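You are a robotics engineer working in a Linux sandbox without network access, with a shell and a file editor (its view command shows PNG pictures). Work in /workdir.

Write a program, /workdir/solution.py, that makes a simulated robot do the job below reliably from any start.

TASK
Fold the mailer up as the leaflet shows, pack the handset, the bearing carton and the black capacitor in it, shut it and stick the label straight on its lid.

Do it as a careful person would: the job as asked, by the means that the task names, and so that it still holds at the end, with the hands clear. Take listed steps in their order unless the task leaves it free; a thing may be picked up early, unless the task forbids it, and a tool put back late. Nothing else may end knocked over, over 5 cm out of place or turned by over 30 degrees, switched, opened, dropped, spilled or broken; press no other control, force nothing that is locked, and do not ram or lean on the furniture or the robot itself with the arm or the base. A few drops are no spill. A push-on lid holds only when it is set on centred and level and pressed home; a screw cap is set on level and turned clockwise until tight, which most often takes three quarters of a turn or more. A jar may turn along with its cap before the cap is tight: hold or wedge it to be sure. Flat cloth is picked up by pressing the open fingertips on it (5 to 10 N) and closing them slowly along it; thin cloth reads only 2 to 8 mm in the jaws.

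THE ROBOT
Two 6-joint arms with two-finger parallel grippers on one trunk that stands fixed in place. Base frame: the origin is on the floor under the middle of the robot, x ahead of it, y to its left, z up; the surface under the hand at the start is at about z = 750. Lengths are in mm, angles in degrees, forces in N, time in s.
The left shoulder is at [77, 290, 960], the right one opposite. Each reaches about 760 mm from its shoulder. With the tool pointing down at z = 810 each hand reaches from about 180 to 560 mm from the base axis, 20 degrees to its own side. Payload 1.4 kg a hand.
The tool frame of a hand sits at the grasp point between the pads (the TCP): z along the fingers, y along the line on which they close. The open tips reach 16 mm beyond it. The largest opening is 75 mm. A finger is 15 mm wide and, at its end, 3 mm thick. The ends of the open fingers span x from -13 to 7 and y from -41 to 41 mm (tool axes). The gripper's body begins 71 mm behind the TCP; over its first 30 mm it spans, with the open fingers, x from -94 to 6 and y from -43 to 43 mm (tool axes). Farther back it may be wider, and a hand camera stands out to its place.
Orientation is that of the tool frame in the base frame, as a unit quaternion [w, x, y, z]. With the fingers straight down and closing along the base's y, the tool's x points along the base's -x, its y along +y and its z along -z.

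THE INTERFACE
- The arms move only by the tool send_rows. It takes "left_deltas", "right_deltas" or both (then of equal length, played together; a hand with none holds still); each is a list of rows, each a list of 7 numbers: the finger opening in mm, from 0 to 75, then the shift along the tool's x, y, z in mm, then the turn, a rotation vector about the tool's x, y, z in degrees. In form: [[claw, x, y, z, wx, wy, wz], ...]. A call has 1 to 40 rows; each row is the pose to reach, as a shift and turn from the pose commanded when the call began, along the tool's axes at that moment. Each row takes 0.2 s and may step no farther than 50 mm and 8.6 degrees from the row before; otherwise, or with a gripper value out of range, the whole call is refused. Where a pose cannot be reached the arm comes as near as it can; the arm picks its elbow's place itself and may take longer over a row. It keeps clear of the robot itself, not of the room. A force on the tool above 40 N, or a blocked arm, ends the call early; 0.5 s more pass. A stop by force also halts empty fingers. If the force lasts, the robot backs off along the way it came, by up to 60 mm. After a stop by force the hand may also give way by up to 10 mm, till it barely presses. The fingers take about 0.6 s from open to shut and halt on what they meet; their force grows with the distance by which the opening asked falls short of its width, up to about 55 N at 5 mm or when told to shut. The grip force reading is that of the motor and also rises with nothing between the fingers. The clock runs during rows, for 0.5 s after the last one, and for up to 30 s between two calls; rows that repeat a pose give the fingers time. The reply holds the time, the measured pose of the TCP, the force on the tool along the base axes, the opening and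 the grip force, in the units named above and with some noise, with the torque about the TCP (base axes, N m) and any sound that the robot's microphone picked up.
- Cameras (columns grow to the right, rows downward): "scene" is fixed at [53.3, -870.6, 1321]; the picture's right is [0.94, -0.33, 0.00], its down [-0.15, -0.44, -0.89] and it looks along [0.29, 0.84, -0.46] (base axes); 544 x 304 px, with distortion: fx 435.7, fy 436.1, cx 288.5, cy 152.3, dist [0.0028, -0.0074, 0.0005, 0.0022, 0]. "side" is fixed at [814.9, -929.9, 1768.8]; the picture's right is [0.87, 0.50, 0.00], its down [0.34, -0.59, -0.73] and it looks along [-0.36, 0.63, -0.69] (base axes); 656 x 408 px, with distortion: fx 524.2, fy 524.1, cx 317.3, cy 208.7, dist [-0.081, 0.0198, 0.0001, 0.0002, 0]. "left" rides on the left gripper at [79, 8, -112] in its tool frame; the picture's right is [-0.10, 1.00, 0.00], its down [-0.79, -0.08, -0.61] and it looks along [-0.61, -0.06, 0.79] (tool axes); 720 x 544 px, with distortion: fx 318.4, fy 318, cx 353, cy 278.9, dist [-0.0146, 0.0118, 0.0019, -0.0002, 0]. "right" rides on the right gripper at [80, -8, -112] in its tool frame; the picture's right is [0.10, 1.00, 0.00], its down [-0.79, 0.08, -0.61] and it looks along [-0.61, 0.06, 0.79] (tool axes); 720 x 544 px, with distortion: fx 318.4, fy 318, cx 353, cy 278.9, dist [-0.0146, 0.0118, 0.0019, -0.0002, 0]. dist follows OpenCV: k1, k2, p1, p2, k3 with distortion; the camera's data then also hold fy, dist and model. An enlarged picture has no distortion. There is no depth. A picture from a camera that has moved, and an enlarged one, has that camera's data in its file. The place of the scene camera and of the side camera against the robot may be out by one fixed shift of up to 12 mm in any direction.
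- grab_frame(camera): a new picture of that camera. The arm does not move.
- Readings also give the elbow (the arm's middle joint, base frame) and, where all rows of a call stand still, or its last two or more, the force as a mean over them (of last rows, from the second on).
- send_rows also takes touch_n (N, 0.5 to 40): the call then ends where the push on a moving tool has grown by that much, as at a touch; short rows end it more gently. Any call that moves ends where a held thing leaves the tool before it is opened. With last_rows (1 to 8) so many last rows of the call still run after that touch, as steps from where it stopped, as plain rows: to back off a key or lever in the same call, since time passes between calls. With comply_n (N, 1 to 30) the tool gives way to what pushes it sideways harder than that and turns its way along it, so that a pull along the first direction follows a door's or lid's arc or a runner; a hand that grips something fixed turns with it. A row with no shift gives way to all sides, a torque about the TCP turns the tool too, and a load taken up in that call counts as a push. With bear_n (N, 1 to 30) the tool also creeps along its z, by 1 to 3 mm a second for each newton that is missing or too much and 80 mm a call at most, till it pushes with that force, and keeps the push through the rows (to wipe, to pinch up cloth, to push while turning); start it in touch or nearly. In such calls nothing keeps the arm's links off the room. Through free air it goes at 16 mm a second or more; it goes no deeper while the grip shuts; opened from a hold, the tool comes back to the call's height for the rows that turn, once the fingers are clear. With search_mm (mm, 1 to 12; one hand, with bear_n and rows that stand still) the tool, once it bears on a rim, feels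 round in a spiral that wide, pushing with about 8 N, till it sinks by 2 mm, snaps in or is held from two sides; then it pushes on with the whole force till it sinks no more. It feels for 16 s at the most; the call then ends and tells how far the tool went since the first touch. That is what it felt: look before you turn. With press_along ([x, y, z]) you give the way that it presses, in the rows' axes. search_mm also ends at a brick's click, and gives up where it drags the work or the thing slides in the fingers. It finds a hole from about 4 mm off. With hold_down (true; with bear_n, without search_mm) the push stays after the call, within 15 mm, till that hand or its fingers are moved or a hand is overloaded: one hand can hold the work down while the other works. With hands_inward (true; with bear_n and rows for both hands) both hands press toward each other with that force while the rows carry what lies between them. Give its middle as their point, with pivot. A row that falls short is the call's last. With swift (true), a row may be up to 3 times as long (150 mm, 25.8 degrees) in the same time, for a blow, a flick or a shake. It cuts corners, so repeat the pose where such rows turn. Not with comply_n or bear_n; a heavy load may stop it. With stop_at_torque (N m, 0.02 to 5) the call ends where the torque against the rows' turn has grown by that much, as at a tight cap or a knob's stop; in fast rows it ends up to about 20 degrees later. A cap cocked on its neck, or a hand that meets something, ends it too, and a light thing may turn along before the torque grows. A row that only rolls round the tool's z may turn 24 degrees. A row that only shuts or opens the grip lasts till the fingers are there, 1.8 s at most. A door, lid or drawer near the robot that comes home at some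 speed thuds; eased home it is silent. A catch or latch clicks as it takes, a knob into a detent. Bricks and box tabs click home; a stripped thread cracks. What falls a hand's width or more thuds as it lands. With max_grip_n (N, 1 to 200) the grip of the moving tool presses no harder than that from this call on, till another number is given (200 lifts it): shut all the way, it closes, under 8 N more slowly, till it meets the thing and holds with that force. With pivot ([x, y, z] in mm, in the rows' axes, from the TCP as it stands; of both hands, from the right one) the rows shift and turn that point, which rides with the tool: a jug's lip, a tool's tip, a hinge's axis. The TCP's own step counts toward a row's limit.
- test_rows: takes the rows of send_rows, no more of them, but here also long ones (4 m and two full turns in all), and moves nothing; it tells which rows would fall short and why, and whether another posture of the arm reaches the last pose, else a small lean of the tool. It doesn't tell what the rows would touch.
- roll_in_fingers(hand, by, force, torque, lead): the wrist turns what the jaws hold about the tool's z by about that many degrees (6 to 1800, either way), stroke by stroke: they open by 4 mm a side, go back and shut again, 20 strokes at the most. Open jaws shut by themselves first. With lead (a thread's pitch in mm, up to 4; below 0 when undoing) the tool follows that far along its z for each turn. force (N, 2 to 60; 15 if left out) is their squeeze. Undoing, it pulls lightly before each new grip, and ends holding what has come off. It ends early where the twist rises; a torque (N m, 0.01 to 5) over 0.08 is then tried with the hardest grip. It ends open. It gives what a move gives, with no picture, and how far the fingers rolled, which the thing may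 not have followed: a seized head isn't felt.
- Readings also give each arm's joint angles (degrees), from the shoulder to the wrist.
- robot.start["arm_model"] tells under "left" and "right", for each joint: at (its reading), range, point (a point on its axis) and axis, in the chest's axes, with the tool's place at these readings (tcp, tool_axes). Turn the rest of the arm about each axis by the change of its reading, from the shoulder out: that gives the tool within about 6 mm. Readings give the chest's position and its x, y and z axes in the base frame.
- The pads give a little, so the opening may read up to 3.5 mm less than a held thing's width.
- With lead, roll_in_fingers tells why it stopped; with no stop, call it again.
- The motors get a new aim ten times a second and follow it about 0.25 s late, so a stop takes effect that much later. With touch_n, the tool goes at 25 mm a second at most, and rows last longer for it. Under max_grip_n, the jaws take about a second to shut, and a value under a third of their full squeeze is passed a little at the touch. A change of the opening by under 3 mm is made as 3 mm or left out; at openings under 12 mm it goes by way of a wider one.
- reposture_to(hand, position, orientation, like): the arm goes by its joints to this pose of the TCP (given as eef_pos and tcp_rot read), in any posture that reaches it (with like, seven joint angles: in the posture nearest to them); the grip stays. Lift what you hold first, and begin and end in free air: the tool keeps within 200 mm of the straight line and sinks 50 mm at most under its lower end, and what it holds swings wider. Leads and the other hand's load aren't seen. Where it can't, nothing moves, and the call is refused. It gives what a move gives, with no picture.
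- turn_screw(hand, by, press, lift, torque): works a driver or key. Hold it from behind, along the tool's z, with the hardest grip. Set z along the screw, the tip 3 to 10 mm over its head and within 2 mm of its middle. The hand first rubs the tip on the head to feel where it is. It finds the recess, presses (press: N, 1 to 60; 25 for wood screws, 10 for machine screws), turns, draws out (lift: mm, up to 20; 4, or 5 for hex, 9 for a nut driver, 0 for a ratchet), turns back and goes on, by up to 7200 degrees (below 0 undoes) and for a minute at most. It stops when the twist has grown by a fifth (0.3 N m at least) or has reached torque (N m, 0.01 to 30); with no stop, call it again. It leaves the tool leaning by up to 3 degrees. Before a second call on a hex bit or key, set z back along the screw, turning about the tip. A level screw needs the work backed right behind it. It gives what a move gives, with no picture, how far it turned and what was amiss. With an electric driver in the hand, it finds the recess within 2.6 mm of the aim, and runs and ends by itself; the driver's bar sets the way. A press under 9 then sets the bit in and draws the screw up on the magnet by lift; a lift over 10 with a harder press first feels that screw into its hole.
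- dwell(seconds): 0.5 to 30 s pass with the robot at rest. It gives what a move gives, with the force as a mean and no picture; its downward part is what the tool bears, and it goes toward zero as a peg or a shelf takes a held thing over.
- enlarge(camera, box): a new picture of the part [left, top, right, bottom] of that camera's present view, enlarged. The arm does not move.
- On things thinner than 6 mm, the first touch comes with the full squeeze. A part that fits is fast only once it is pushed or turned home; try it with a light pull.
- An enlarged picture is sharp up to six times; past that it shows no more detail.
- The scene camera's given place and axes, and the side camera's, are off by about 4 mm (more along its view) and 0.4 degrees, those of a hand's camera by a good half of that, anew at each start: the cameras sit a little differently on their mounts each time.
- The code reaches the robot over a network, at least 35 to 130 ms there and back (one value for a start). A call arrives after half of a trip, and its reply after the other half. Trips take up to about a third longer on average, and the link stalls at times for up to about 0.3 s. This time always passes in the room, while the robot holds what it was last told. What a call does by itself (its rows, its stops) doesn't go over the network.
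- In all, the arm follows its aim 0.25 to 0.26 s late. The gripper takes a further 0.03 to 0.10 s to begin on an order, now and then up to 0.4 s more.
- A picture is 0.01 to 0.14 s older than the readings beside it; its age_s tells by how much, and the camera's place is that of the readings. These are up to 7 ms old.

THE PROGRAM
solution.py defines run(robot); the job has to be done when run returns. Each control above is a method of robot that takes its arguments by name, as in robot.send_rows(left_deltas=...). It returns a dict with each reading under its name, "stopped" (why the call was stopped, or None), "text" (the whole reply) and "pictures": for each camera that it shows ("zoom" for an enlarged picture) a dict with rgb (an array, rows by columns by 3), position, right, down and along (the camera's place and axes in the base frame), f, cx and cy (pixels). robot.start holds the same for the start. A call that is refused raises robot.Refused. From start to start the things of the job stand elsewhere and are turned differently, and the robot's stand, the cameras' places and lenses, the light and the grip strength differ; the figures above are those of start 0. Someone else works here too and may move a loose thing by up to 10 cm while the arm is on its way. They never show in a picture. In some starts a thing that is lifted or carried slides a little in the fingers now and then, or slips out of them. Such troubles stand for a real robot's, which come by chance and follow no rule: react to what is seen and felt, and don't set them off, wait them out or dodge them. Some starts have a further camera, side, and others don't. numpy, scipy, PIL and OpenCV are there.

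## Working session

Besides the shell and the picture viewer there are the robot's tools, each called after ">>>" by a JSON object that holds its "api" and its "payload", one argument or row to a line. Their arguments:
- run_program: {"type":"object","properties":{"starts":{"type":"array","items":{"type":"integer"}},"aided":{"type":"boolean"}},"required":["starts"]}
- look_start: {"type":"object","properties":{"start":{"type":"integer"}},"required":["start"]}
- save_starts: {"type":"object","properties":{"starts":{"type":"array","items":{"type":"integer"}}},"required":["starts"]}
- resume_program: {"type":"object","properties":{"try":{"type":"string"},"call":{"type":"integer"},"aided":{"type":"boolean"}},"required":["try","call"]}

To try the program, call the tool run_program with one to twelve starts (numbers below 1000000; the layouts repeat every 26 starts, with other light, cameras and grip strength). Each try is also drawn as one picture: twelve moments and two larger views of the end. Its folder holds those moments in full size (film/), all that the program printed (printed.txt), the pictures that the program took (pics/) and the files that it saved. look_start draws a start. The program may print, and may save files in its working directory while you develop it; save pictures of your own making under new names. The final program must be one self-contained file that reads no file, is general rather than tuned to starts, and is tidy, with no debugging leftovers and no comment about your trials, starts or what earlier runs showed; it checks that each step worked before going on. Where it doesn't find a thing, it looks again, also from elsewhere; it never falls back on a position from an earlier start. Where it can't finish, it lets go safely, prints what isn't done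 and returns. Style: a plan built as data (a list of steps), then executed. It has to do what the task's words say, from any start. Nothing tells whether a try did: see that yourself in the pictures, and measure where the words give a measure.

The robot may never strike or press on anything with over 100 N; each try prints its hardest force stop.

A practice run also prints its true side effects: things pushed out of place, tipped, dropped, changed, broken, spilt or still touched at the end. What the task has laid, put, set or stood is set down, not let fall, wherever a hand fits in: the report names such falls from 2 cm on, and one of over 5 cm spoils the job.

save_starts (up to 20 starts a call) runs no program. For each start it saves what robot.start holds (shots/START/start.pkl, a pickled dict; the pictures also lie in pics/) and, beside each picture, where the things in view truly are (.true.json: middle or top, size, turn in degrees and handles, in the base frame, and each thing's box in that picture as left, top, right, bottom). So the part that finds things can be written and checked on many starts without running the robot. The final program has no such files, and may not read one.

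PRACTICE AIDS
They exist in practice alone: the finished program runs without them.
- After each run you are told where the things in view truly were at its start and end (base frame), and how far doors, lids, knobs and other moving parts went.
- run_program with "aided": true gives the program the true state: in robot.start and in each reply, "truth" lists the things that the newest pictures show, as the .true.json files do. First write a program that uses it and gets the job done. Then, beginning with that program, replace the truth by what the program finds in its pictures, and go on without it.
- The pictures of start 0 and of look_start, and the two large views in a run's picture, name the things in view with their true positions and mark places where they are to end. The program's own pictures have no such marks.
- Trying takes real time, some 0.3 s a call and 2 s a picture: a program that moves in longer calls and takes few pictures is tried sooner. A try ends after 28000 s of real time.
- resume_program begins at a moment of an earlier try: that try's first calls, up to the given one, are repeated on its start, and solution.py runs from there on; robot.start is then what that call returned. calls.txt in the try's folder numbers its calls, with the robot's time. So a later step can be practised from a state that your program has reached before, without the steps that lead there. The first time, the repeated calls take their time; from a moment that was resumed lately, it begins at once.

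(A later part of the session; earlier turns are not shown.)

```bash
cd /workdir && cat sol/50_cell.py sol/60_survey.py
```

```text
# ---------------------------------------------------------------------------- moving and looking

SHELF = block_cloud((120, 172), (-430, 430), (812, 858), 16)
MAST = np.array([30.0, 0.0])
SIGHT = unit((-0.35, 0, 0.94))      # the hand camera's clear line of sight, in the tool frame
FLAT_ON_BOARD = (8, 8, 0.3, 0.2, 0.2, 3)


class Cell:
    """The robot, and what it knows of the things before it."""

    def __init__(self, robot):
        self.robot = robot
        self.arms = {hand: Arm(hand) for hand in HANDS}
        self.mailer = None
        self.items = {}
        self.label = None
        self.edge = None
        self.unseen = block_cloud((200, 700), (-600, 500), (LABEL_Z, LABEL_Z), 25)
        self.fixed = {name: picture for name, picture in robot.start['pictures'].items() if name not in HANDS}
        self.corrections = {}
        self.note(robot.start)
        for hand, arm in self.arms.items():
            arm.command, arm.goal = read_pose(robot.start, hand), arm.joints
            arm.mount = inv(arm.command) @ camera_pose(robot.start['pictures'][hand])

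    def note(self, reply):
        for hand, arm in self.arms.items():
            if hand + '_eef_pos' in reply:
                arm.joints = inverse(hand, read_pose(reply, hand))
                arm.width = reply[hand + '_gripper_width']
                arm.force = np.array(reply[hand + '_ft_force'])
        return reply

    # -- room

    def obstacles(self, hand, mailer=None, without=()):
        """Points on everything that this hand must keep clear of."""
        clouds = [(mailer or self.mailer).cloud(without), self.unseen]
        if 'other hand' not in without:
            clouds.append(self.arms[OTHER[hand]].cloud())
        for name, T in self.items.items():
            if name not in without:
                length, width, height = ITEMS[name][0]
                clouds.append(apply(T, block_cloud((-length / 2, length / 2), (-width / 2, width / 2), (0, height), 9)))
        if self.label is not None:
            clouds.append(apply(self.label, block_cloud(*FEEDER, 12)))
            if 'label' not in without:
                clouds.append(apply(self.label, block_cloud((-50, 50), (-50, 50), (0, 0), 10)))
        return np.vstack(clouds)

    def room(self, hand, q, points, opening=None, touching=False):
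        """How far a hand is from the points, the board and the robot's stand, up to 30 mm.

        A hand that is to touch something is granted the more, the nearer to its fingertips.
        """
        arm = self.arms[hand]
        frames, shape = arm.frames(q), arm.shape(opening)
        reach = (arm.opening if opening is None else opening) / 2

        def grant(local):
            away = np.linalg.norm(np.c_[local[:, 0] - TIP[0], abs(local[:, 1]) - reach, local[:, 2] - TIP[2]], axis=1)
            return (14 - 0.3 * away).clip(0, None) if touching else 0

        def distance(tool, cloud):
            local = apply(inv(tool), cloud)
            local = local[(abs(local - (0, 0, -90)) < (130, 95, 135)).all(1)]
            return (shape.distances(local) + grant(local)).min(initial=30)

        vertices = apply(frames[-1], shape.vertices)
        spheres = link_spheres(frames)
        high = points[points[:, 2] > spheres[:, 2].min() - 70]
        rooms = [distance(frames[-1], points),
                 (vertices[:, 2] - BOARD_Z + grant(shape.vertices)).min(),
                 np.linalg.norm(high[:, None] - spheres, axis=2).min(initial=70) - 40]
        if vertices[:, 0].min() < 215:
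            rooms += [distance(frames[-1], SHELF), distance(forward(hand, q), SHELF),
                      np.linalg.norm(vertices[:, :2] - MAST, axis=1).min() - 70,
                      np.linalg.norm(spheres[:, :2] - MAST, axis=1).min() - 110]
        if self.edge is not None:
            rooms.append((self.edge + BOARD_DEPTH + 0.4 * (vertices[:, 2] - BOARD_Z) - vertices[:, 0]).min())
        return min(rooms)

    def choose(self, hand, options, place, scenes, opening=0, change=None, penalties=0.0):
        """The tool poses, one for each scene of obstacles, that leave most room and reach.

        place(option, k) gives an option's pose in scene k, or None. The same option serves
        throughout, unless change gives the costs of going from one to another.
        """
        arm = self.arms[hand]
        if change is None:
            change = np.where(np.eye(len(options)), 0, np.inf)
        total, choices = np.zeros(len(options)), []
        for k, points in enumerate(scenes):
            choices.append((total[:, None] + change).argmin(0))
            total = (total[:, None] + change).min(0) + penalties
            for i in np.flatnonzero(np.isfinite(total)):
                T = place(options[i], k)
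                q = None if T is None else arm.readings_for(T)
                margin = 0 if T is None else joint_margin(q)
                room = self.room(hand, q, points, opening, touching=True) if margin > 3 else 0
                if room > 3:
                    total[i] += max(0, 16 - room) ** 2 / 6 + max(0, 14 - margin) ** 2 / 10 + SIGN[hand] * T[1, 2]
                else:
                    total[i] = np.inf
        if not np.isfinite(total.min()):
            raise Trouble(f'the {hand} hand has no room for its work')
        picks = [total.argmin()]
        for choice in choices[:0:-1]:
            picks.insert(0, choice[picks[0]])
        return [place(options[i], k) for k, i in enumerate(picks)]

    def route(self, hand, goal, points, wanted=12):
        """A path of joint readings from where the arm was sent last to a goal, round the obstacles."""
        arm = self.arms[hand]
        start = arm.goal
        room = lambda q: self.room(hand, q, points)
        ends = [(apply(arm.tool(q), TIP), min(wanted, room(q) - 1)) for q in (start, goal)]

        def free(a, b):
            count = int(max(abs(b - a) * (1, 1, 0.8, 0.6, 0.4, 0.25)) / 1.2) + 1
            for k in sorted(range(1, count + 1), key=lambda k: -(k & -k)):
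                q = a + (b - a) * k / count
                tip = apply(arm.tool(q), TIP)
                if room(q) < min([wanted] + [least + 0.1 * np.linalg.norm(tip - end) for end, least in ends]):
                    return False
            return True

        if free(start, goal):
            return [goal]
        random = np.random.default_rng(0)
        trees = [[[start]], [[goal]]]
        for attempt in range(500):
            grown, facing = trees[attempt % 2], trees[1 - attempt % 2]
            branch = grown[random.integers(len(grown)) if attempt > 20 else 0]
            T = arm.tool(branch[-1])
            outward = unit(UP - T[:3, 2] + (0, 0.4 * SIGN[hand], 0))
            shift = outward * random.uniform(20, 110) + random.normal(0, 15 + attempt / 8, 3)
            q = arm.readings_for(pose(shift) @ T @ pose(rotation=turn(random.normal(0, 4 + attempt / 20, 3))))
            if joint_margin(q) > 3 and free(branch[-1], q):
                grown.append(branch + [q])
                for far in sorted(facing, key=lambda path: len(path) * 20 + abs(path[-1] - q).sum())[:3]:
                    if free(q, far[-1]):
                        path = grown[-1] + far[::-1]
                        return (path[::-1] if attempt % 2 else path)[1:]
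        raise Trouble(f'the {hand} hand finds no way to {np.round(arm.tool(goal)[:3, 3])}')

    # -- motion

    def commands_for(self, hand, path, speed):
        """The poses to command along a path of joint readings, and the time at each."""
        arm = self.arms[hand]
        poses = [arm.command]
        for q in path:
            length, angle = gap(forward(hand, arm.goal), forward(hand, q))
            for between in np.linspace(arm.goal, q, int(max(length / 12, angle / 3)) + 2)[1:]:
                arm.heading = np.where(abs(between - arm.goal) > 0.05, np.sign(between - arm.goal), arm.heading)
                arm.goal = between
                wanted = between + arm.lead + 0.7 * FRICTION * arm.heading
                poses.append(forward(hand, wanted.clip(JOINT_RANGE[:, 0] + 0.5, JOINT_RANGE[:, 1] - 0.5)))
        gaps = np.array([gap(a, b) for a, b in zip(poses, poses[1:])])
        return poses, np.r_[0, np.cumsum(np.maximum(gaps[:, 0] / speed, gaps[:, 1] / min(speed / 3, 40)) + 1e-6)]

    def drive(self, paths, speed=60, wait=0, **options):
        """Send hands together along paths of joint readings, at a speed in mm/s."""
        commands = {hand: self.commands_for(hand, path, speed) for hand, path in paths.items()}
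        strides = np.ones(int(np.ceil(max(clock[-1] for _, clock in commands.values()) / 0.2)) + (speed > 80))
        strides[[0, -1]] = 0.5 if speed > 80 else 1
        progress = np.r_[np.cumsum(strides) / strides.sum(), np.ones(round(wait / 0.2))]
        rows, count = {}, len(progress)
        for hand, (poses, clock) in commands.items():
            places = np.interp(progress * clock[-1], clock, np.arange(len(poses)))
            rows[hand] = [blend(poses[k], poses[k + 1], p - k) for p in places for k in [min(int(p), len(poses) - 2)]]
        for first in range(0, count, 40):
            deltas = {}
            for hand, poses in rows.items():
                arm = self.arms[hand]
                steps = [inv(arm.command) @ T for T in poses[first:first + 40]]
                deltas[hand + '_deltas'] = [[float(v) for v in (arm.opening, *D[:3, 3], *turn_vector(D[:3, :3]))] for D in steps]
            verdict = self.robot.test_rows(**deltas)['text']
            if 'every row' not in verdict:
                for hand in rows:
                    arm = self.arms[hand]
                    arm.goal = inverse(hand, arm.command) - arm.lead
                raise Trouble('a move is out of reach: ' + verdict[:300])
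            reply = self.note(self.robot.send_rows(**deltas, **options))
            for hand, poses in rows.items():
                self.arms[hand].command = poses[first:first + 40][-1]
            if reply['stopped']:
                for hand, arm in self.arms.items():
                    arm.command, arm.goal, arm.lead = read_pose(reply, hand), arm.joints, np.zeros(6)
                raise Trouble('a move was stopped: ' + str(reply['stopped']))
        return reply

    def path_through(self, hand, poses):
        """Joint readings along straight lines through true poses."""
        arm = self.arms[hand]
        path, last = [], arm.tool(arm.goal)
        for T in poses:
            length, angle = gap(last, T)
            shares = np.linspace(0, 1, int(max(length / 15, angle / 5)) + 2)[1:]
            path += [arm.readings_for(blend(last, T, share)) for share in shares]
            last = T
        return path

    def glide(self, hand, poses, speed=60, wait=0, **options):
        return self.drive({hand: self.path_through(hand, poses)}, speed, wait, **options)

    def wait(self, seconds):
        self.note(self.robot.dwell(seconds=seconds))

    def shift(self, hand, by, speed=60, wait=0):
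        arm = self.arms[hand]
        self.glide(hand, [pose(by) @ arm.tool(arm.goal)], speed, wait)

    def miss(self, hand):
        """From where the fingertips are to where they were sent."""
        arm = self.arms[hand]
        return apply(arm.tool(arm.goal), TIP) - arm.tip()

    def settle(self, hand, within=1.0, tries=2):
        """Command beyond the goal by what the soft joints fall short."""
        arm = self.arms[hand]
        for _ in range(tries):
            if np.linalg.norm(self.miss(hand)) < within:
                break
            arm.lead = arm.lead + arm.goal - arm.joints
            self.drive({hand: [arm.goal]})

    def bear(self, hand, force):
        """From the next move on, let the fingertips push with this force."""
        arm = self.arms[hand]
        arm.lead = np.degrees(joint_torques(hand, arm.goal, force) / STIFFNESS)

    def push_force(self, hand, direction):
        """The force along a direction that it takes to make up what the fingertips fall short."""
        torques = joint_torques(hand, self.arms[hand].goal, direction)
        return self.miss(hand) @ direction / (1000 * (torques ** 2 / STIFFNESS).sum())

    def grip(self, hand, opening, force=200, wait=0.6):
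        arm = self.arms[hand]
        arm.opening = opening
        self.drive({hand: [arm.goal]}, wait=wait, max_grip_n=force)
        return arm.width

    def travel(self, hand, T, opening=None, speed=200, without=()):
        """Go through free air to a pose; the fingers take their opening on the way."""
        arm = self.arms[hand]
        final = arm.opening if opening is None else opening
        arm.opening = max(arm.opening, final)
        try:
            path = self.route(hand, arm.readings_for(T), self.obstacles(hand, without=without))
        finally:
            arm.opening = final
        arm.lead = np.zeros(6)
        self.drive({hand: path}, speed)

    # -- sight

    def view(self, camera):
        """A new picture with the arms left out of it; a fixed camera is enlarged on the mailer."""
        if camera in HANDS:
            picture = self.note(self.robot.grab_frame(camera=camera))['pictures'][camera]
            view = View(picture, self.arms[camera].camera())
        else:
            whole = View(self.fixed[camera])
            pixels = whole.project(self.mailer.cloud())
            half = whole.size * min(0.5, ((np.ptp(pixels, axis=0) / 2 + 22) / whole.size).max())
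            middle = ((pixels.min(0) + pixels.max(0)) / 2).clip(half, whole.size - half)
            box = [float(v) for v in (*(middle - half), *(middle + half))]
            picture = self.note(self.robot.enlarge(camera=camera, box=box))['pictures']['zoom']
            view = View(picture, self.corrections.get(camera, np.eye(4)) @ camera_pose(picture), (1.0, 0.08))
        for hand, arm in self.arms.items():
            frames = arm.frames(arm.joints)
            view.hide([apply(frames[-1], part) for part in arm.shape(arm.width).parts])
            if hand != camera:
                joints = [F[:3, 3] for F in frames[:5]]
                ball = corners((-36, 36), (-36, 36), (-36, 36))
                view.hide([np.vstack([ball + a, ball + b]) for a, b in zip(joints[1:], joints[2:])])
        return view

    def vantage(self, hand, target, distance=260, heading=None, lean=20, mailer=None):
        """The nearest pose from which a hand's camera looks at a target, leaning about so."""
        arm = self.arms[hand]
        points = self.obstacles(hand, mailer)
        wish = aim(-40 * SIGN[hand] if heading is None else heading, lean, 0)[:, 2]
        options = []
        for h, l, s in product(range(-180, 180, 30), (0, 15, 30, 45, 60), range(-180, 180, 30)):
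            R = aim(h, l, s)
            off = np.degrees(np.arccos(min(1, R @ SIGHT @ wish)))
            if off < 35 and (l or not h):
                for far in (distance, distance + 50):
                    q = arm.readings_for(at(target - far * R @ SIGHT, R, arm.mount[:3, 3]))
                    options.append((2 * off + 0.4 * (far - distance) + 0.5 * abs(q - arm.goal).max(), q))
        for _, q in sorted(options, key=lambda option: option[0]):
            if joint_margin(q) > 4 and self.room(hand, q, points) > 22:
                return arm.tool(q)
        raise Trouble(f'the {hand} hand cannot look at {np.round(target)}')

    def look(self, cameras, angle_doubt=None, floor_doubt=FLAT_ON_BOARD):
        """Measure the mailer anew; angle_doubt names the creases that may have moved."""
        views = [self.view(camera) for camera in (*cameras, *self.corrections)]
        self.mailer, left, share = track_mailer(views, self.mailer, floor_doubt, angle_doubt or {})
        if share < 0.4:
            raise Trouble('the mailer is not where it should be')
        return left
# ---------------------------------------------------------------------------- getting to know the place

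STATIONS = 7


def park(cell, hand):
    """Take a hand out of the way, to its own side."""
    s = SIGN[hand]
    cell.travel(hand, at((330, 400 * s, 950), aim(0, 10, 0)))


def find_mailer(cell):
    """Find the flat blank roughly, in the first pictures or else from above the board."""
    views = [View(picture) for picture in cell.robot.start['pictures'].values()]
    cell.mailer = Mailer(lying(450, 0, 0))
    for hand in (*HANDS, None):
        floor = find_blank(views, range(-180, 180, 4))
        if floor is not None:
            cell.mailer = Mailer(floor)
            return
        if hand:
            cell.travel(hand, cell.vantage(hand, np.array([450, 150 * SIGN[hand], BOARD_Z]), 330))
            views = [cell.view(hand)]
    raise Trouble('the blank is not to be seen')


def calibration_poses(cell, hand):
    """Poses that show the blank from as many different postures as can be."""
    arm, points = cell.arms[hand], cell.obstacles(hand)
    random = np.random.default_rng(1)
    options = []
    for _ in range(3000):
        R = aim(random.uniform(-180, 180), random.uniform(0, 50), random.uniform(-180, 180))
        target = cell.mailer.point('floor', *random.uniform((-20, -70), (130, 70)))
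        q = arm.readings_for(at(target - random.uniform(270, 340) * R @ SIGHT, R, arm.mount[:3, 3]))
        if (R @ SIGHT)[2] < -0.72 and joint_margin(q) > 8 and cell.room(hand, q, points) > 25:
            options.append(q)
            if len(options) == 90:
                break
    chosen = [arm.goal]
    while options and len(chosen) <= STATIONS:
        novelty = [min(np.linalg.norm((q - p) * (1, 1, 1, 1, 1, 0.5)) for p in chosen) for q in options]
        chosen.append(options.pop(np.argmax(novelty)))
    return [arm.tool(q) for q in sorted(chosen[1:], key=lambda q: q[5])]


def calibrate_arms(cell):
    """Learn each arm's errors from how its camera sees the flat blank."""
    sightings, shifts = [], {}
    for hand in ('right', 'left'):
        park(cell, hand)
    for hand, arm in cell.arms.items():
        views = []
        for T in calibration_poses(cell, hand):
            cell.travel(hand, T, 75)
            view = cell.view(hand)
            view.doubt = (25, 5)
            views.append(view)
            floor = find_blank([view], cell.mailer.yaw() + np.arange(-12, 13, 3))
            if floor is not None:
                seen, _, share = fit_mailer([view], Mailer(floor), np.full(6, 1e-3), {}, (30, 20, 12, 8, 5, 3, 3))
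                if share > 0.6:
                    sightings.append((hand, arm.joints, inv(seen.floor) @ view.camera))
        if sum(sighting[0] == hand for sighting in sightings) < 4:
            raise Trouble(f'the {hand} camera sees too little of the blank')
        shifts[hand] = fingertip_shift(views, arm)
        park(cell, hand)
    floor, misfit = calibrate(cell.arms, sightings, shifts, cell.mailer.floor)
    if misfit > 1.5:
        raise Trouble('the pictures of the blank do not agree')
    cell.mailer = Mailer(floor)
    for camera in cell.fixed:
        view = cell.view(camera)
        given, view.doubt = view.camera, (14, 0.6)
        if fit_mailer([view], cell.mailer, np.full(6, 1e-3), {}, (45, 30, 20, 12, 8, 5, 3, 3))[2] > 0.6:
            cell.corrections[camera] = view.camera @ inv(given)


def on_board(cell):
    return lambda x, y: cell.edge - 10 < x < cell.edge + BOARD_DEPTH


def survey(cell):
    """Find the board's near edge, the label and the three items."""
    x, y = cell.mailer.point('back', 83, 0)[:2]
    spots = {'left': [(-120, 300), (-20, 380), (-20, 200), (-150, 450), (-150, 100)],
             'right': [(-60, -320), (-130, -250), (-100, -420), (0, -200)]}
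    for hand in HANDS:
        views = []
        for dx, dy in spots[hand]:
            cell.travel(hand, cell.vantage(hand, np.array([x + dx, y + dy, BOARD_Z]), 310, heading=0, lean=15))
            views.append(cell.view(hand))
            cell.edge = cell.edge or find_board_edge(views, y + 150 * SIGN[hand])
            if cell.edge is None or len(views) < 2:
                continue
            if hand == 'left':
                found = {name: find_block(views, colour, size, BOARD_Z, on_board(cell)) for name, (size, colour) in ITEMS.items()}
                cell.items = {name: T for name, (T, match) in found.items() if match > 0.4}
                if len(cell.items) == len(ITEMS):
                    break
            else:
                label, match = find_block(views, 'white', (LABEL, LABEL, 0), LABEL_Z, on_board(cell))
                if match > 0.4:
                    cell.label = pose(label[:3, 3], rz(wrap(yaw_of(label), 90)))
                    break
        park(cell, hand)
    missing = [name for name in ITEMS if name not in cell.items] + ['label'] * (cell.label is None)
    if missing:
        raise Trouble('not found: ' + ', '.join(missing))
    cell.unseen = np.zeros((0, 3))
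```

```bash
cd /workdir && cat sol/70_skills.py sol/80_fold.py sol/90_plan.py dev/harness.py mk.py
```

```text
# ---------------------------------------------------------------------------- what a hand can do

FINGER_ENDS = corners((-7.6, 5), (-3, 3), (16,))
PINCH_FORCE = 25


def leaning(*leans, step=30):
    """All ways to hold the tool at these leans."""
    return [aim(heading, lean, spin) for lean in leans for heading in (range(0, 360, step) if lean else (0,))
            for spin in range(0, 360, step)]


def swivel_costs(rotations, most=35):
    rotations = np.array(rotations)
    apart = np.degrees(np.arccos(((np.einsum('aij,bij->ab', rotations, rotations) - 1) / 2).clip(-1, 1)))
    return np.where(apart <= most, 0.2 * apart, np.inf)


def standing(point, rotation, normal=UP):
    """The pose in which the shut fingertips just touch a surface at a point."""
    T = at(point, rotation)
    return pose(-normal * ((apply(T, FINGER_ENDS) - point) @ normal).min()) @ T


def backed(T, distance):
    return T @ pose((0, 0, -distance))


def raised(T, height):
    return pose(height * UP) @ T


def come_down(cell, hand, T, force, height=25):
    """Set the shut fingertips down at a pose and press with a force."""
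    cell.travel(hand, raised(T, height), 0)
    cell.glide(hand, [raised(T, 4)])
    cell.settle(hand, 1.5, 1)
    cell.glide(hand, [T], 30)
    cell.bear(hand, -force * UP)
    cell.glide(hand, [T], 40, wait=0.2)
    if cell.miss(hand)[2] > 6:
        raise Trouble(f'the {hand} hand finds nothing to press on')


def lift_off(cell, hand, height=25):
    arm = cell.arms[hand]
    arm.lead = np.zeros(6)
    cell.shift(hand, height * UP, 70)


def pin_pose(cell, hand, points, states=(), leans=(0, 15, 30, 42), without=()):
    """How to press on one of these points of the mailer and stay clear of the states that it will pass."""
    scenes = [cell.obstacles(hand, state, without) for state in (cell.mailer, cell.mailer, *states)]
    options = list(product(points, leaning(*leans)))
    place = lambda option, k: raised(standing(*option), 25 * (k == 0))
    penalties = np.array([3 * (1 + R[2, 2]) for _, R in options]) + np.repeat(range(len(points)), len(options) // len(points))
    return cell.choose(hand, options, place, scenes, penalties=penalties)[1]


def pinch_poses(cell, hand, panel, spot, headings, states, slants=(0,), opening=30, without=()):
    """How to take a panel by its faces at a spot: the approach, then the grip in each state."""
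    grips = [pose((*spot, 0), rz(heading) @ ry(slant) @ np.array([[0, 0, 1], [flip, 0, 0], [0, flip, 0]]))
             for heading in headings for slant in slants for flip in (1, -1)]
    states = [states[0], *states]
    scenes = [cell.obstacles(hand, state, without + (panel,) * (k > 1)) for k, state in enumerate(states)]
    place = lambda grip, k: backed(states[k].poses[panel] @ grip, 45 * (k == 0))
    penalties = np.array([abs(grip[2, 2]) * 6 for grip in grips])
    return cell.choose(hand, grips, place, scenes, opening, penalties=penalties)


def pinch(cell, hand, approach, grip, opening=30):
    cell.travel(hand, approach, opening)
    cell.settle(hand, 2, 1)
    cell.glide(hand, [grip])
    cell.settle(hand, 1.5, 1)
    cell.grip(hand, 0, PINCH_FORCE, 1.2)


def let_go(cell, hand, opening=30, distance=45):
    arm = cell.arms[hand]
    arm.lead = np.zeros(6)
    cell.grip(hand, opening)
    cell.glide(hand, [backed(arm.tool(arm.goal), distance)], 90)


def push_through(cell, hand, poses, directions, force, speed=60):
    """Follow poses against something that resists along the directions; returns the force it took."""
    for T, direction in zip(poses, directions):
        cell.bear(hand, force * direction)
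        cell.glide(hand, [T], speed)
        force = float(np.clip(force + 0.8 * cell.push_force(hand, direction), 0, 22))
    cell.bear(hand, force * direction)
    cell.glide(hand, [T], speed)
    return force


def sprung_back(angle):
    """Where a crease comes to rest after it was held at an angle."""
    return max(0.0, 0.636 * (angle - 9))


def overfold(angle):
    return angle / 0.636 + 9


@lru_cache(maxsize=None)
def finger_cloud():
    """Points along the edges of the shut fingers."""
    edges = [(x, s * thick, 16 - height) for height, width, thick in FINGER for x in (5, 5 - width) for s in (1, -1)]
    return np.vstack([spaced(a, b, 4) for a, b in zip(edges, edges[4:])])


def behind(mailer, panel, spot, rotation):
    """The pose in which the shut fingers, their tips under a spot, just touch a panel's outer face."""
    frame = mailer.poses[panel]
    T = at(mailer.point(panel, *spot), rotation)
    fingers = apply(inv(frame) @ T, finger_cloud())
    heights = np.where(inside(PANELS[panel][3], fingers), fingers[:, 2], -np.inf)
    if finger_cloud()[heights.argmax(), 2] < -30:
        return None
    return pose(-(heights.max() + CARD / 2) * frame[:3, 2]) @ T


def sweep_poses(cell, hand, panel, spot, states, leans=(15, 30, 45, 57), standoff=8, without=()):
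    """How to come in behind a panel and push it through the states: the approach, then a pose for each."""
    rotations = leaning(*leans)
    states = [states[0], states[0], *states]
    scenes = [cell.obstacles(hand, state, without + (panel,) * (k > 1)) for k, state in enumerate(states)]

    def place(rotation, k):
        T = behind(states[k], panel, spot, rotation)
        if T is not None and k < 2:
            T = backed(pose(-standoff * states[k].poses[panel][:3, 2]) @ T, 40 * (k == 0))
        return T

    poses = cell.choose(hand, rotations, place, scenes, change=swivel_costs(rotations))
    return [backed(poses[1], 40), *poses[1:]]
# ---------------------------------------------------------------------------- lifting the blank off the board

OVERHANG = 35
SEESAW_TILT = 17


def overhang(cell, floor):
    """How far the front wall's right corner stands out over the board's edge."""
    return cell.edge - apply(floor, (-118, -83, 0))[0]


def ready_to_tip(cell, floor):
    return abs(overhang(cell, floor) - OVERHANG) < 8 and -24 < yaw_of(floor) < 3


@lru_cache(maxsize=None)
def blank_rim():
    """Points on the flat blank's outline that a fingertip can stand beside, and the outward directions."""
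    points, outward = (np.vstack(part) for part in zip(*map(panel_edges, PANELS)))
    covered = lambda spots: np.any([inside(panel[3], spots) for panel in PANELS.values()], axis=0)
    along = np.cross(UP, outward)
    rim = ~covered(points + 4 * outward)
    free = rim.copy()
    for sideways in (-14, 0, 14):
        free &= covered(points - 3 * outward + sideways * along)
        for out in (5, 18, 30):
            free &= ~covered(points + out * outward + sideways * along)
    return points[rim], points[free], outward[free]


def slide_room(cell, floor, pivot, angle):
    """How near the blank comes to anything else while it turns about a pivot."""
    things = [apply(T, block_cloud((-l / 2, l / 2), (-w / 2, w / 2), (0, 0), 15))
              for name, T in cell.items.items() for l, w, _ in [ITEMS[name][0]]]
    things = np.vstack(things + [apply(cell.label, block_cloud(*FEEDER[:2], (0, 0), 15))])[:, :2]
    rooms = []
    for part in np.linspace(0, angle, int(abs(angle) / 6) + 2)[1:]:
        moved = about(pivot, rz(part)) @ floor
        rim = apply(moved, blank_rim()[0][::2])[:, :2]
        rooms += [np.linalg.norm(rim[:, None] - things, axis=2).min(), cell.edge + BOARD_DEPTH + 25 - rim[:, 0].max(),
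                  rim[:, 0].min() - cell.edge + 90]
    return min(rooms)


def turns_that_ready(cell, floor):
    """Turns about a point of the blank that leave it ready to be tipped: (cost, pivot, angle)."""
    spots = [(0, 198), (0, 160), (0, 110), (0, 50), (0, -50), (0, -110), (0, -160), (0, -198), (-90, 105), (-90, 0),
             (87, 105), (87, 0), (87, -105), (185, 105), (185, 0), (185, -105)]
    turns = []
    for pivot in apply(floor, np.c_[spots, np.full(len(spots), CARD / 2)]):
        angles = np.arange(-20, 0, 0.25) - yaw_of(floor)
        misses = np.array([abs(overhang(cell, about(pivot, rz(a)) @ floor) - OVERHANG) for a in angles])
        if misses.min() < 2 and pivot[0] > cell.edge + 25:
            angle = angles[misses.argmin()]
            room = slide_room(cell, floor, pivot, angle)
            end = about(pivot, rz(angle)) @ floor
            cost = max(0, 25 - room) ** 2 / 10 + 0.5 * abs(yaw_of(end) + 10) + 0.05 * abs(end[1, 3]) + 0.1 * abs(angle)
            turns.append((cost, pivot, angle))
    return sorted(turns, key=lambda turn_: turn_[0])


def turns_toward_ready(cell):
    """The turns to try next, best first; where one will not do, the first of two."""
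    floor = cell.mailer.floor
    turns = turns_that_ready(cell, floor)
    if turns and turns[0][0] < 25:
        return turns
    for spot, yaw in product(product((-30, 30, 87, 150), (-60, 0, 60)), (-35, -20, 0, 12)):
        pivot, angle = apply(floor, (*spot, CARD / 2)), yaw - yaw_of(floor)
        second = turns_that_ready(cell, about(pivot, rz(angle)) @ floor) if abs(angle) > 4 else []
        if second:
            cost = max(0, 25 - slide_room(cell, floor, pivot, angle)) ** 2 / 10 + 0.1 * abs(angle)
            turns.append((8 + cost + second[0][0], pivot, angle))
    return sorted(turns, key=lambda turn_: turn_[0])


def plan_turn(cell, pivot, angle):
    """Which hand pushes the blank's edge to turn it, its poses, and the ways that it pushes."""
    _, points, outward = blank_rim()
    points, outward = apply(cell.mailer.floor, points), outward @ cell.mailer.floor[:3, :3].T
    ways = np.sign(angle) * np.cross(UP, points - pivot)
    levers = np.linalg.norm(ways, axis=1)
    square = -(ways * outward).sum(1) / levers
    motions = [about(pivot, rz(a)) for a in np.linspace(0, angle, int(abs(angle) / 12) + 2)]
    for i in np.argsort(-square ** 4 * np.minimum(levers, 300))[:40:3]:
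        spots = [apply(motion, (*points[i, :2], BOARD_Z)) for motion in motions]
        pushes = [-motion[:3, :3] @ outward[i] for motion in motions]
        if square[i] < 0.8 or min(spot[0] for spot in spots) < cell.edge + 20:
            continue
        hand = 'left' if np.mean(spots, axis=0)[1] > pivot[1] else 'right'

        def place(rotation, k):
            j = max(0, k - 2)
            T = standing(spots[j], rotation)
            T = pose(-pushes[j] * (((apply(T, FINGER_ENDS) - spots[j]) @ pushes[j]).max() + 9 * (k < 2))) @ T
            return raised(T, 25 * (k == 0)) if abs(rotation[:, 2] @ pushes[j]) < 0.4 else None

        rotations = leaning(0, 15, 30)
        scenes = [cell.obstacles(hand, without=('other hand',))] * (len(spots) + 2)
        try:
            poses = cell.choose(hand, rotations, place, scenes, change=swivel_costs(rotations),
                                penalties=np.array([10 * (1 + R[2, 2]) for R in rotations]))
        except Trouble:
            continue
        return hand, poses[1:], pushes, pin_pose(cell, OTHER[hand], [pivot], without=('other hand',))
    raise Trouble('no edge of the blank can be pushed')


def look_at_flat_blank(cell, hand, doubt=(15, 15, 0.3, 0.2, 0.2, 5)):
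    cell.travel(hand, cell.vantage(hand, cell.mailer.point('floor', 0, 40 * SIGN[hand]), 300))
    cell.look([hand], floor_doubt=doubt)


def slide_to_edge(cell):
    """Turn the blank about a fingertip until its right front corner stands out over the board's edge."""
    for _ in range(6):
        if ready_to_tip(cell, cell.mailer.floor):
            return
        for _, pivot, angle in turns_toward_ready(cell)[:12]:
            try:
                hand, poses, pushes, pin = plan_turn(cell, pivot, angle)
                break
            except Trouble:
                continue
        else:
            break
        come_down(cell, OTHER[hand], pin, 7)
        come_down(cell, hand, poses[0], 4)
        force = 4.0
        for T, way in [*zip(poses[1:], pushes), *[(poses[-1], pushes[-1])] * 2]:
            cell.bear(hand, force * way - 4 * UP)
            cell.glide(hand, [T], 50)
            force = float(np.clip(force + 0.8 * cell.push_force(hand, way), 1, 10))
        lift_off(cell, hand)
        lift_off(cell, OTHER[hand])
        cell.mailer = cell.mailer.moved(about(pivot, rz(angle)))
        park(cell, OTHER[hand])
        look_at_flat_blank(cell, hand)
    raise Trouble('the blank cannot be slid to the edge of the board')


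def tipped(cell, tilt):
    return cell.mailer.moved(about((cell.edge, 0, BOARD_Z), ry(-tilt)))


def tip_blank(cell):
    """Press the overhanging corner down, so that the lid rises off the board."""
    spot = (-108, -72, CARD / 2)
    flat, high = cell.mailer, tipped(cell, SEESAW_TILT)
    T = pin_pose(cell, 'right', [flat.point('front', *spot)], [high], leans=(0, 12, 24, 34), without=('other hand',))
    cell.travel('left', cell.vantage('left', high.point('lid', 130, 60), 280, heading=-70, lean=40, mailer=tipped(cell, 30)))
    come_down(cell, 'right', T, 1)
    lowered = pose(high.point('front', *spot) - flat.point('front', *spot)) @ T
    push_through(cell, 'right', [blend(T, lowered, 0.5), lowered, lowered], [-UP] * 3, 4, 20)
    cell.mailer = high
    cell.look(['left'], floor_doubt=(8, 8, 10, 2, 7, 3))


def take_wing(cell):
    """Take the raised blank by its left wing."""
    states = [cell.mailer] + [cell.mailer.folded({'back': a}).moved(flattening(cell)) for a in (30, 55)]
    approach, grip, *_ = pinch_poses(cell, 'left', 'left wing', (186, 120), range(-100, -29, 10), states,
                                     slants=(0, 10, 20), without=('other hand',))
    pinch(cell, 'left', approach, grip)


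def flattening(cell):
    """The motion that lays the tipped blank's floor back on the board."""
    normal = cell.mailer.floor[:3, 2]
    back = about((cell.edge, cell.mailer.floor[1, 3], BOARD_Z), turn(np.degrees(np.cross(normal, UP))))
    floor = back @ cell.mailer.floor
    return lying(*floor[:2, 3], yaw_of(floor)) @ inv(cell.mailer.floor)


def bend_back_wall(cell):
    """Press the floor down and swing the wing up, so that the lid stays raised."""
    lift_off(cell, 'right')
    high = cell.mailer
    flat = high.moved(flattening(cell))
    hold = inv(high.poses['left wing']) @ cell.arms['left'].tool()
    states = [Mailer(blend(high.floor, flat.floor, t), {'back': 32 * t}) for t in (0.33, 0.67, 1)]
    swung = [flat.folded({'back': angle}) for angle in (42, 52, 60)]
    cell.mailer = states[-1]
    T = pin_pose(cell, 'right', [flat.point('floor', 15, y, CARD / 2) for y in (0, -25)], [swung[-1]])
    cell.mailer = high
    presses = [pose(apply(state.floor @ inv(flat.floor), T[:3, 3]), T[:3, :3]) for state in (high, *states)]
    cell.travel('right', raised(presses[0], 25), 0)
    cell.glide('right', presses[:1])
    cell.bear('right', -8 * UP)
    cell.drive({'right': cell.path_through('right', presses[1:]),
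                'left': cell.path_through('left', [state.poses['left wing'] @ hold for state in states])}, 30)
    cell.bear('right', -18 * UP)
    cell.glide('right', [T], 40)
    cell.mailer = states[-1]
    snap(cell, 'pinned', ('scene', 'side', 'right')); tipinfo(cell, 'left'); tipinfo(cell, 'right')
    force = 3
    for state in swung:
        force = push_through(cell, 'left', [state.poses['left wing'] @ hold], [state.poses['lid'][:3, 2]], force)
        cell.mailer = state
        snap(cell, 'force %.1f' % force, ('side',)); tipinfo(cell, 'left'); tipinfo(cell, 'right')
    cell.wait(3)
    relaxed = [flat.folded({'back': angle}) for angle in (48, 36)]
    cell.arms['left'].lead = np.zeros(6)
    cell.glide('left', [state.poses['left wing'] @ hold for state in relaxed])
    let_go(cell, 'left')
    cell.mailer = relaxed[-1]
    cell.look(['left'], {'back': 10, 'lid': 5, 'left wing': 5})
# ---------------------------------------------------------------------------- the plan

PLAN = [
    ('find the blank', find_mailer),
    ('calibrate the arms', calibrate_arms),
    ('find the items and the label', survey),
    ('slide the blank to the edge', slide_to_edge),
    ('tip the blank', tip_blank),
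    ('take the wing', take_wing),
    ('bend the back wall', bend_back_wall),
]


# ======== dev harness
import pickle, time, traceback, glob, os
np.set_printoptions(precision=1, suppress=True, linewidth=220)
class Spy:
    def __init__(s, robot, n=0):
        s._r=robot; s.start=robot.start; s.Refused=robot.Refused; s.n=n; s.truth=robot.start.get('truth'); s.clock=0; s.pic=None; s.log=[]
    def __getattr__(s, name):
        f=getattr(s._r,name)
        def call(**k):
            r=f(**k); s.n+=1
            if r.get('truth') is not None: s.truth=r['truth']
            s.clock=r.get('clock',s.clock)
            if r.get('pictures'): s.pic=list(r['pictures'].values())[0]
            if name=='send_rows':
                t=r['text'].split('clock')[0].strip()
                if t or r['stopped']: print('   TEXT',s.n,r['stopped'],t[:400])
                for key in r:
                    if 'sound' in key or 'heard' in key: print('   SOUND',s.n,key,r[key])
                s.log.append((s.n,{a:b for a,b in r.items() if a not in('pictures',)}))
            return r
        return call
def state_of(cell):
    d=dict(cell.__dict__); d.pop('robot'); d['arms']={h:dict(a.__dict__) for h,a in cell.arms.items()}
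    d['mailer']=None if cell.mailer is None else (cell.mailer.floor,cell.mailer.angles); return d
def restore(cell,d):
    d=dict(d); arms={}
    for h,a in d['arms'].items(): arms[h]=Arm(h); arms[h].__dict__.update(a)
    d['arms']=arms; d['mailer']=d['mailer'] and Mailer(*d['mailer']); cell.__dict__.update(d)
TNAME={'front wall':'front','back wall':'back','lid':'lid','tuck flap':'tuck'}
def true_state(cell):
    fl=None; ang={}
    for t in cell.robot.truth or []:
        n=t['name']
        if n=='mailer': fl=(np.array(t['centre']),t['yaw']+90,t['tilt'])
        elif n.startswith('mailer ') and 'now' in t:
            k=n[7:]; k=TNAME.get(k,k).replace(' outer wall',' outer').replace(' inner wall',' inner').replace(' wall top',' top').replace(' lid wing',' wing'); ang[k]=t['now']
    return fl,ang
def short(n): return ''.join(w[0] for w in n.split()).upper() if ' ' in n else n
def report(cell,tag=''):
    m=cell.mailer; fl,ang=true_state(cell); s='   [%d t%.0f %s]'%(cell.robot.n,cell.robot.clock,tag)
    if m is not None:
        s+=' M %s yaw %.1f'%(m.floor[:3,3],m.yaw())
        if fl is not None:
            W=getattr(cell,'to_world',np.eye(4)); s+=' (true %s %.0f tilt %s)'%(apply(W,fl[0]),wrap(fl[1]+yaw_of(W)),fl[2])
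        s+=' '+' '.join('%s %.0f/%s'%(short(n),m.angles.get(n,-999),'%.0f'%ang[n] if n in ang else '?') for n in list(CREASES)+[k for k in ang if k not in CREASES] if abs(m.angles.get(n,9))>2.5 or abs(ang.get(n,0))>2.5)
    print(s)
def tipinfo(cell,h,tag=''):
    a=cell.arms[h]; print('   [%d %s] %s tip(m) %s miss %s F %s w %.1f'%(cell.robot.n,tag,h[0],apply(inv(cell.mailer.floor),a.tip()),cell.miss(h),a.force,a.width))
_view=Cell.view
def spy_view(cell,camera):
    v=_view(cell,camera)
    if isinstance(cell.robot,Spy):
        st=state_of(cell); st.pop('fixed')
        pickle.dump(dict(pic=cell.robot.pic,camera=v.camera,clear=np.packbits(v.clear),name=camera,state=st,truth=cell.robot.truth),open('v%04d.pkl'%cell.robot.n,'wb'))
    return v
Cell.view=spy_view
def snap(cell,tag='',cams=('scene','side')):
    for c in cams:
        if c in HANDS or c in cell.fixed: cell.view(c)
    report(cell,tag)
def run(robot):
    k0=0
    if RESUME:
        run_,k0=RESUME; ck=pickle.load(open(glob.glob('/workdir/runs/%s_*/ck%02d.pkl'%(run_,k0))[0],'rb'))
        cell=Cell.__new__(Cell); restore(cell,ck['state']); cell.robot=Spy(robot,ck['n'])
    else: cell=Cell(Spy(robot))
    for k,(what,action,*args) in list(enumerate(PLAN))[k0:STOP]:
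        t=time.time(); c=time.process_time(); print('== %d %s (call %d)'%(k,what,cell.robot.n))
        try: action(cell,*args)
        except Exception as e:
            print('FAILED',repr(e)); print(''.join(traceback.format_exc().splitlines(True)[-9:-1:2]))
            try: snap(cell,'fail',('scene','side','left','right'))
            except Exception as e: print(repr(e))
            break
        finally: pickle.dump(cell.robot.log,open('log.pkl','wb'))
        if action is calibrate_arms:
            fl,_=true_state(cell)
            if fl is not None: cell.to_world=cell.mailer.floor@inv(lying(fl[0][0],fl[0][1],fl[1]))
        report(cell,'real %.0f cpu %.0f'%(time.time()-t,time.process_time()-c))
        pickle.dump(dict(state=state_of(cell),n=cell.robot.n),open('ck%02d.pkl'%(k+1),'wb'))
"""mk.py [final] [stop=K] [from=RUN:K] [extra.py ...] -> solution.py"""
import sys,glob,pickle
a=sys.argv[1:]; out='\n\n'.join(open(f).read() for f in sorted(glob.glob('/workdir/sol/*.py')))
if 'final' not in a:
    o=dict(x.split('=') for x in a if '=' in x); R=None
    if 'from' in o:
        r,k=o['from'].split(':'); R=(r,int(k)); f=glob.glob('/workdir/runs/%s_*/ck%02d.pkl'%R)[0]
        print('resume try',f.split('/')[-2],'call',pickle.load(open(f,'rb'))['n'])
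    out+=open('/workdir/dev/harness.py').read()+'\nRESUME=%r\nSTOP=%s\n'%(R,o.get('stop'))
    for x in a:
        if x.endswith('.py'): out+=open(x).read()
compile(out,'s','exec'); open('/workdir/solution.py','w').write(out)
```

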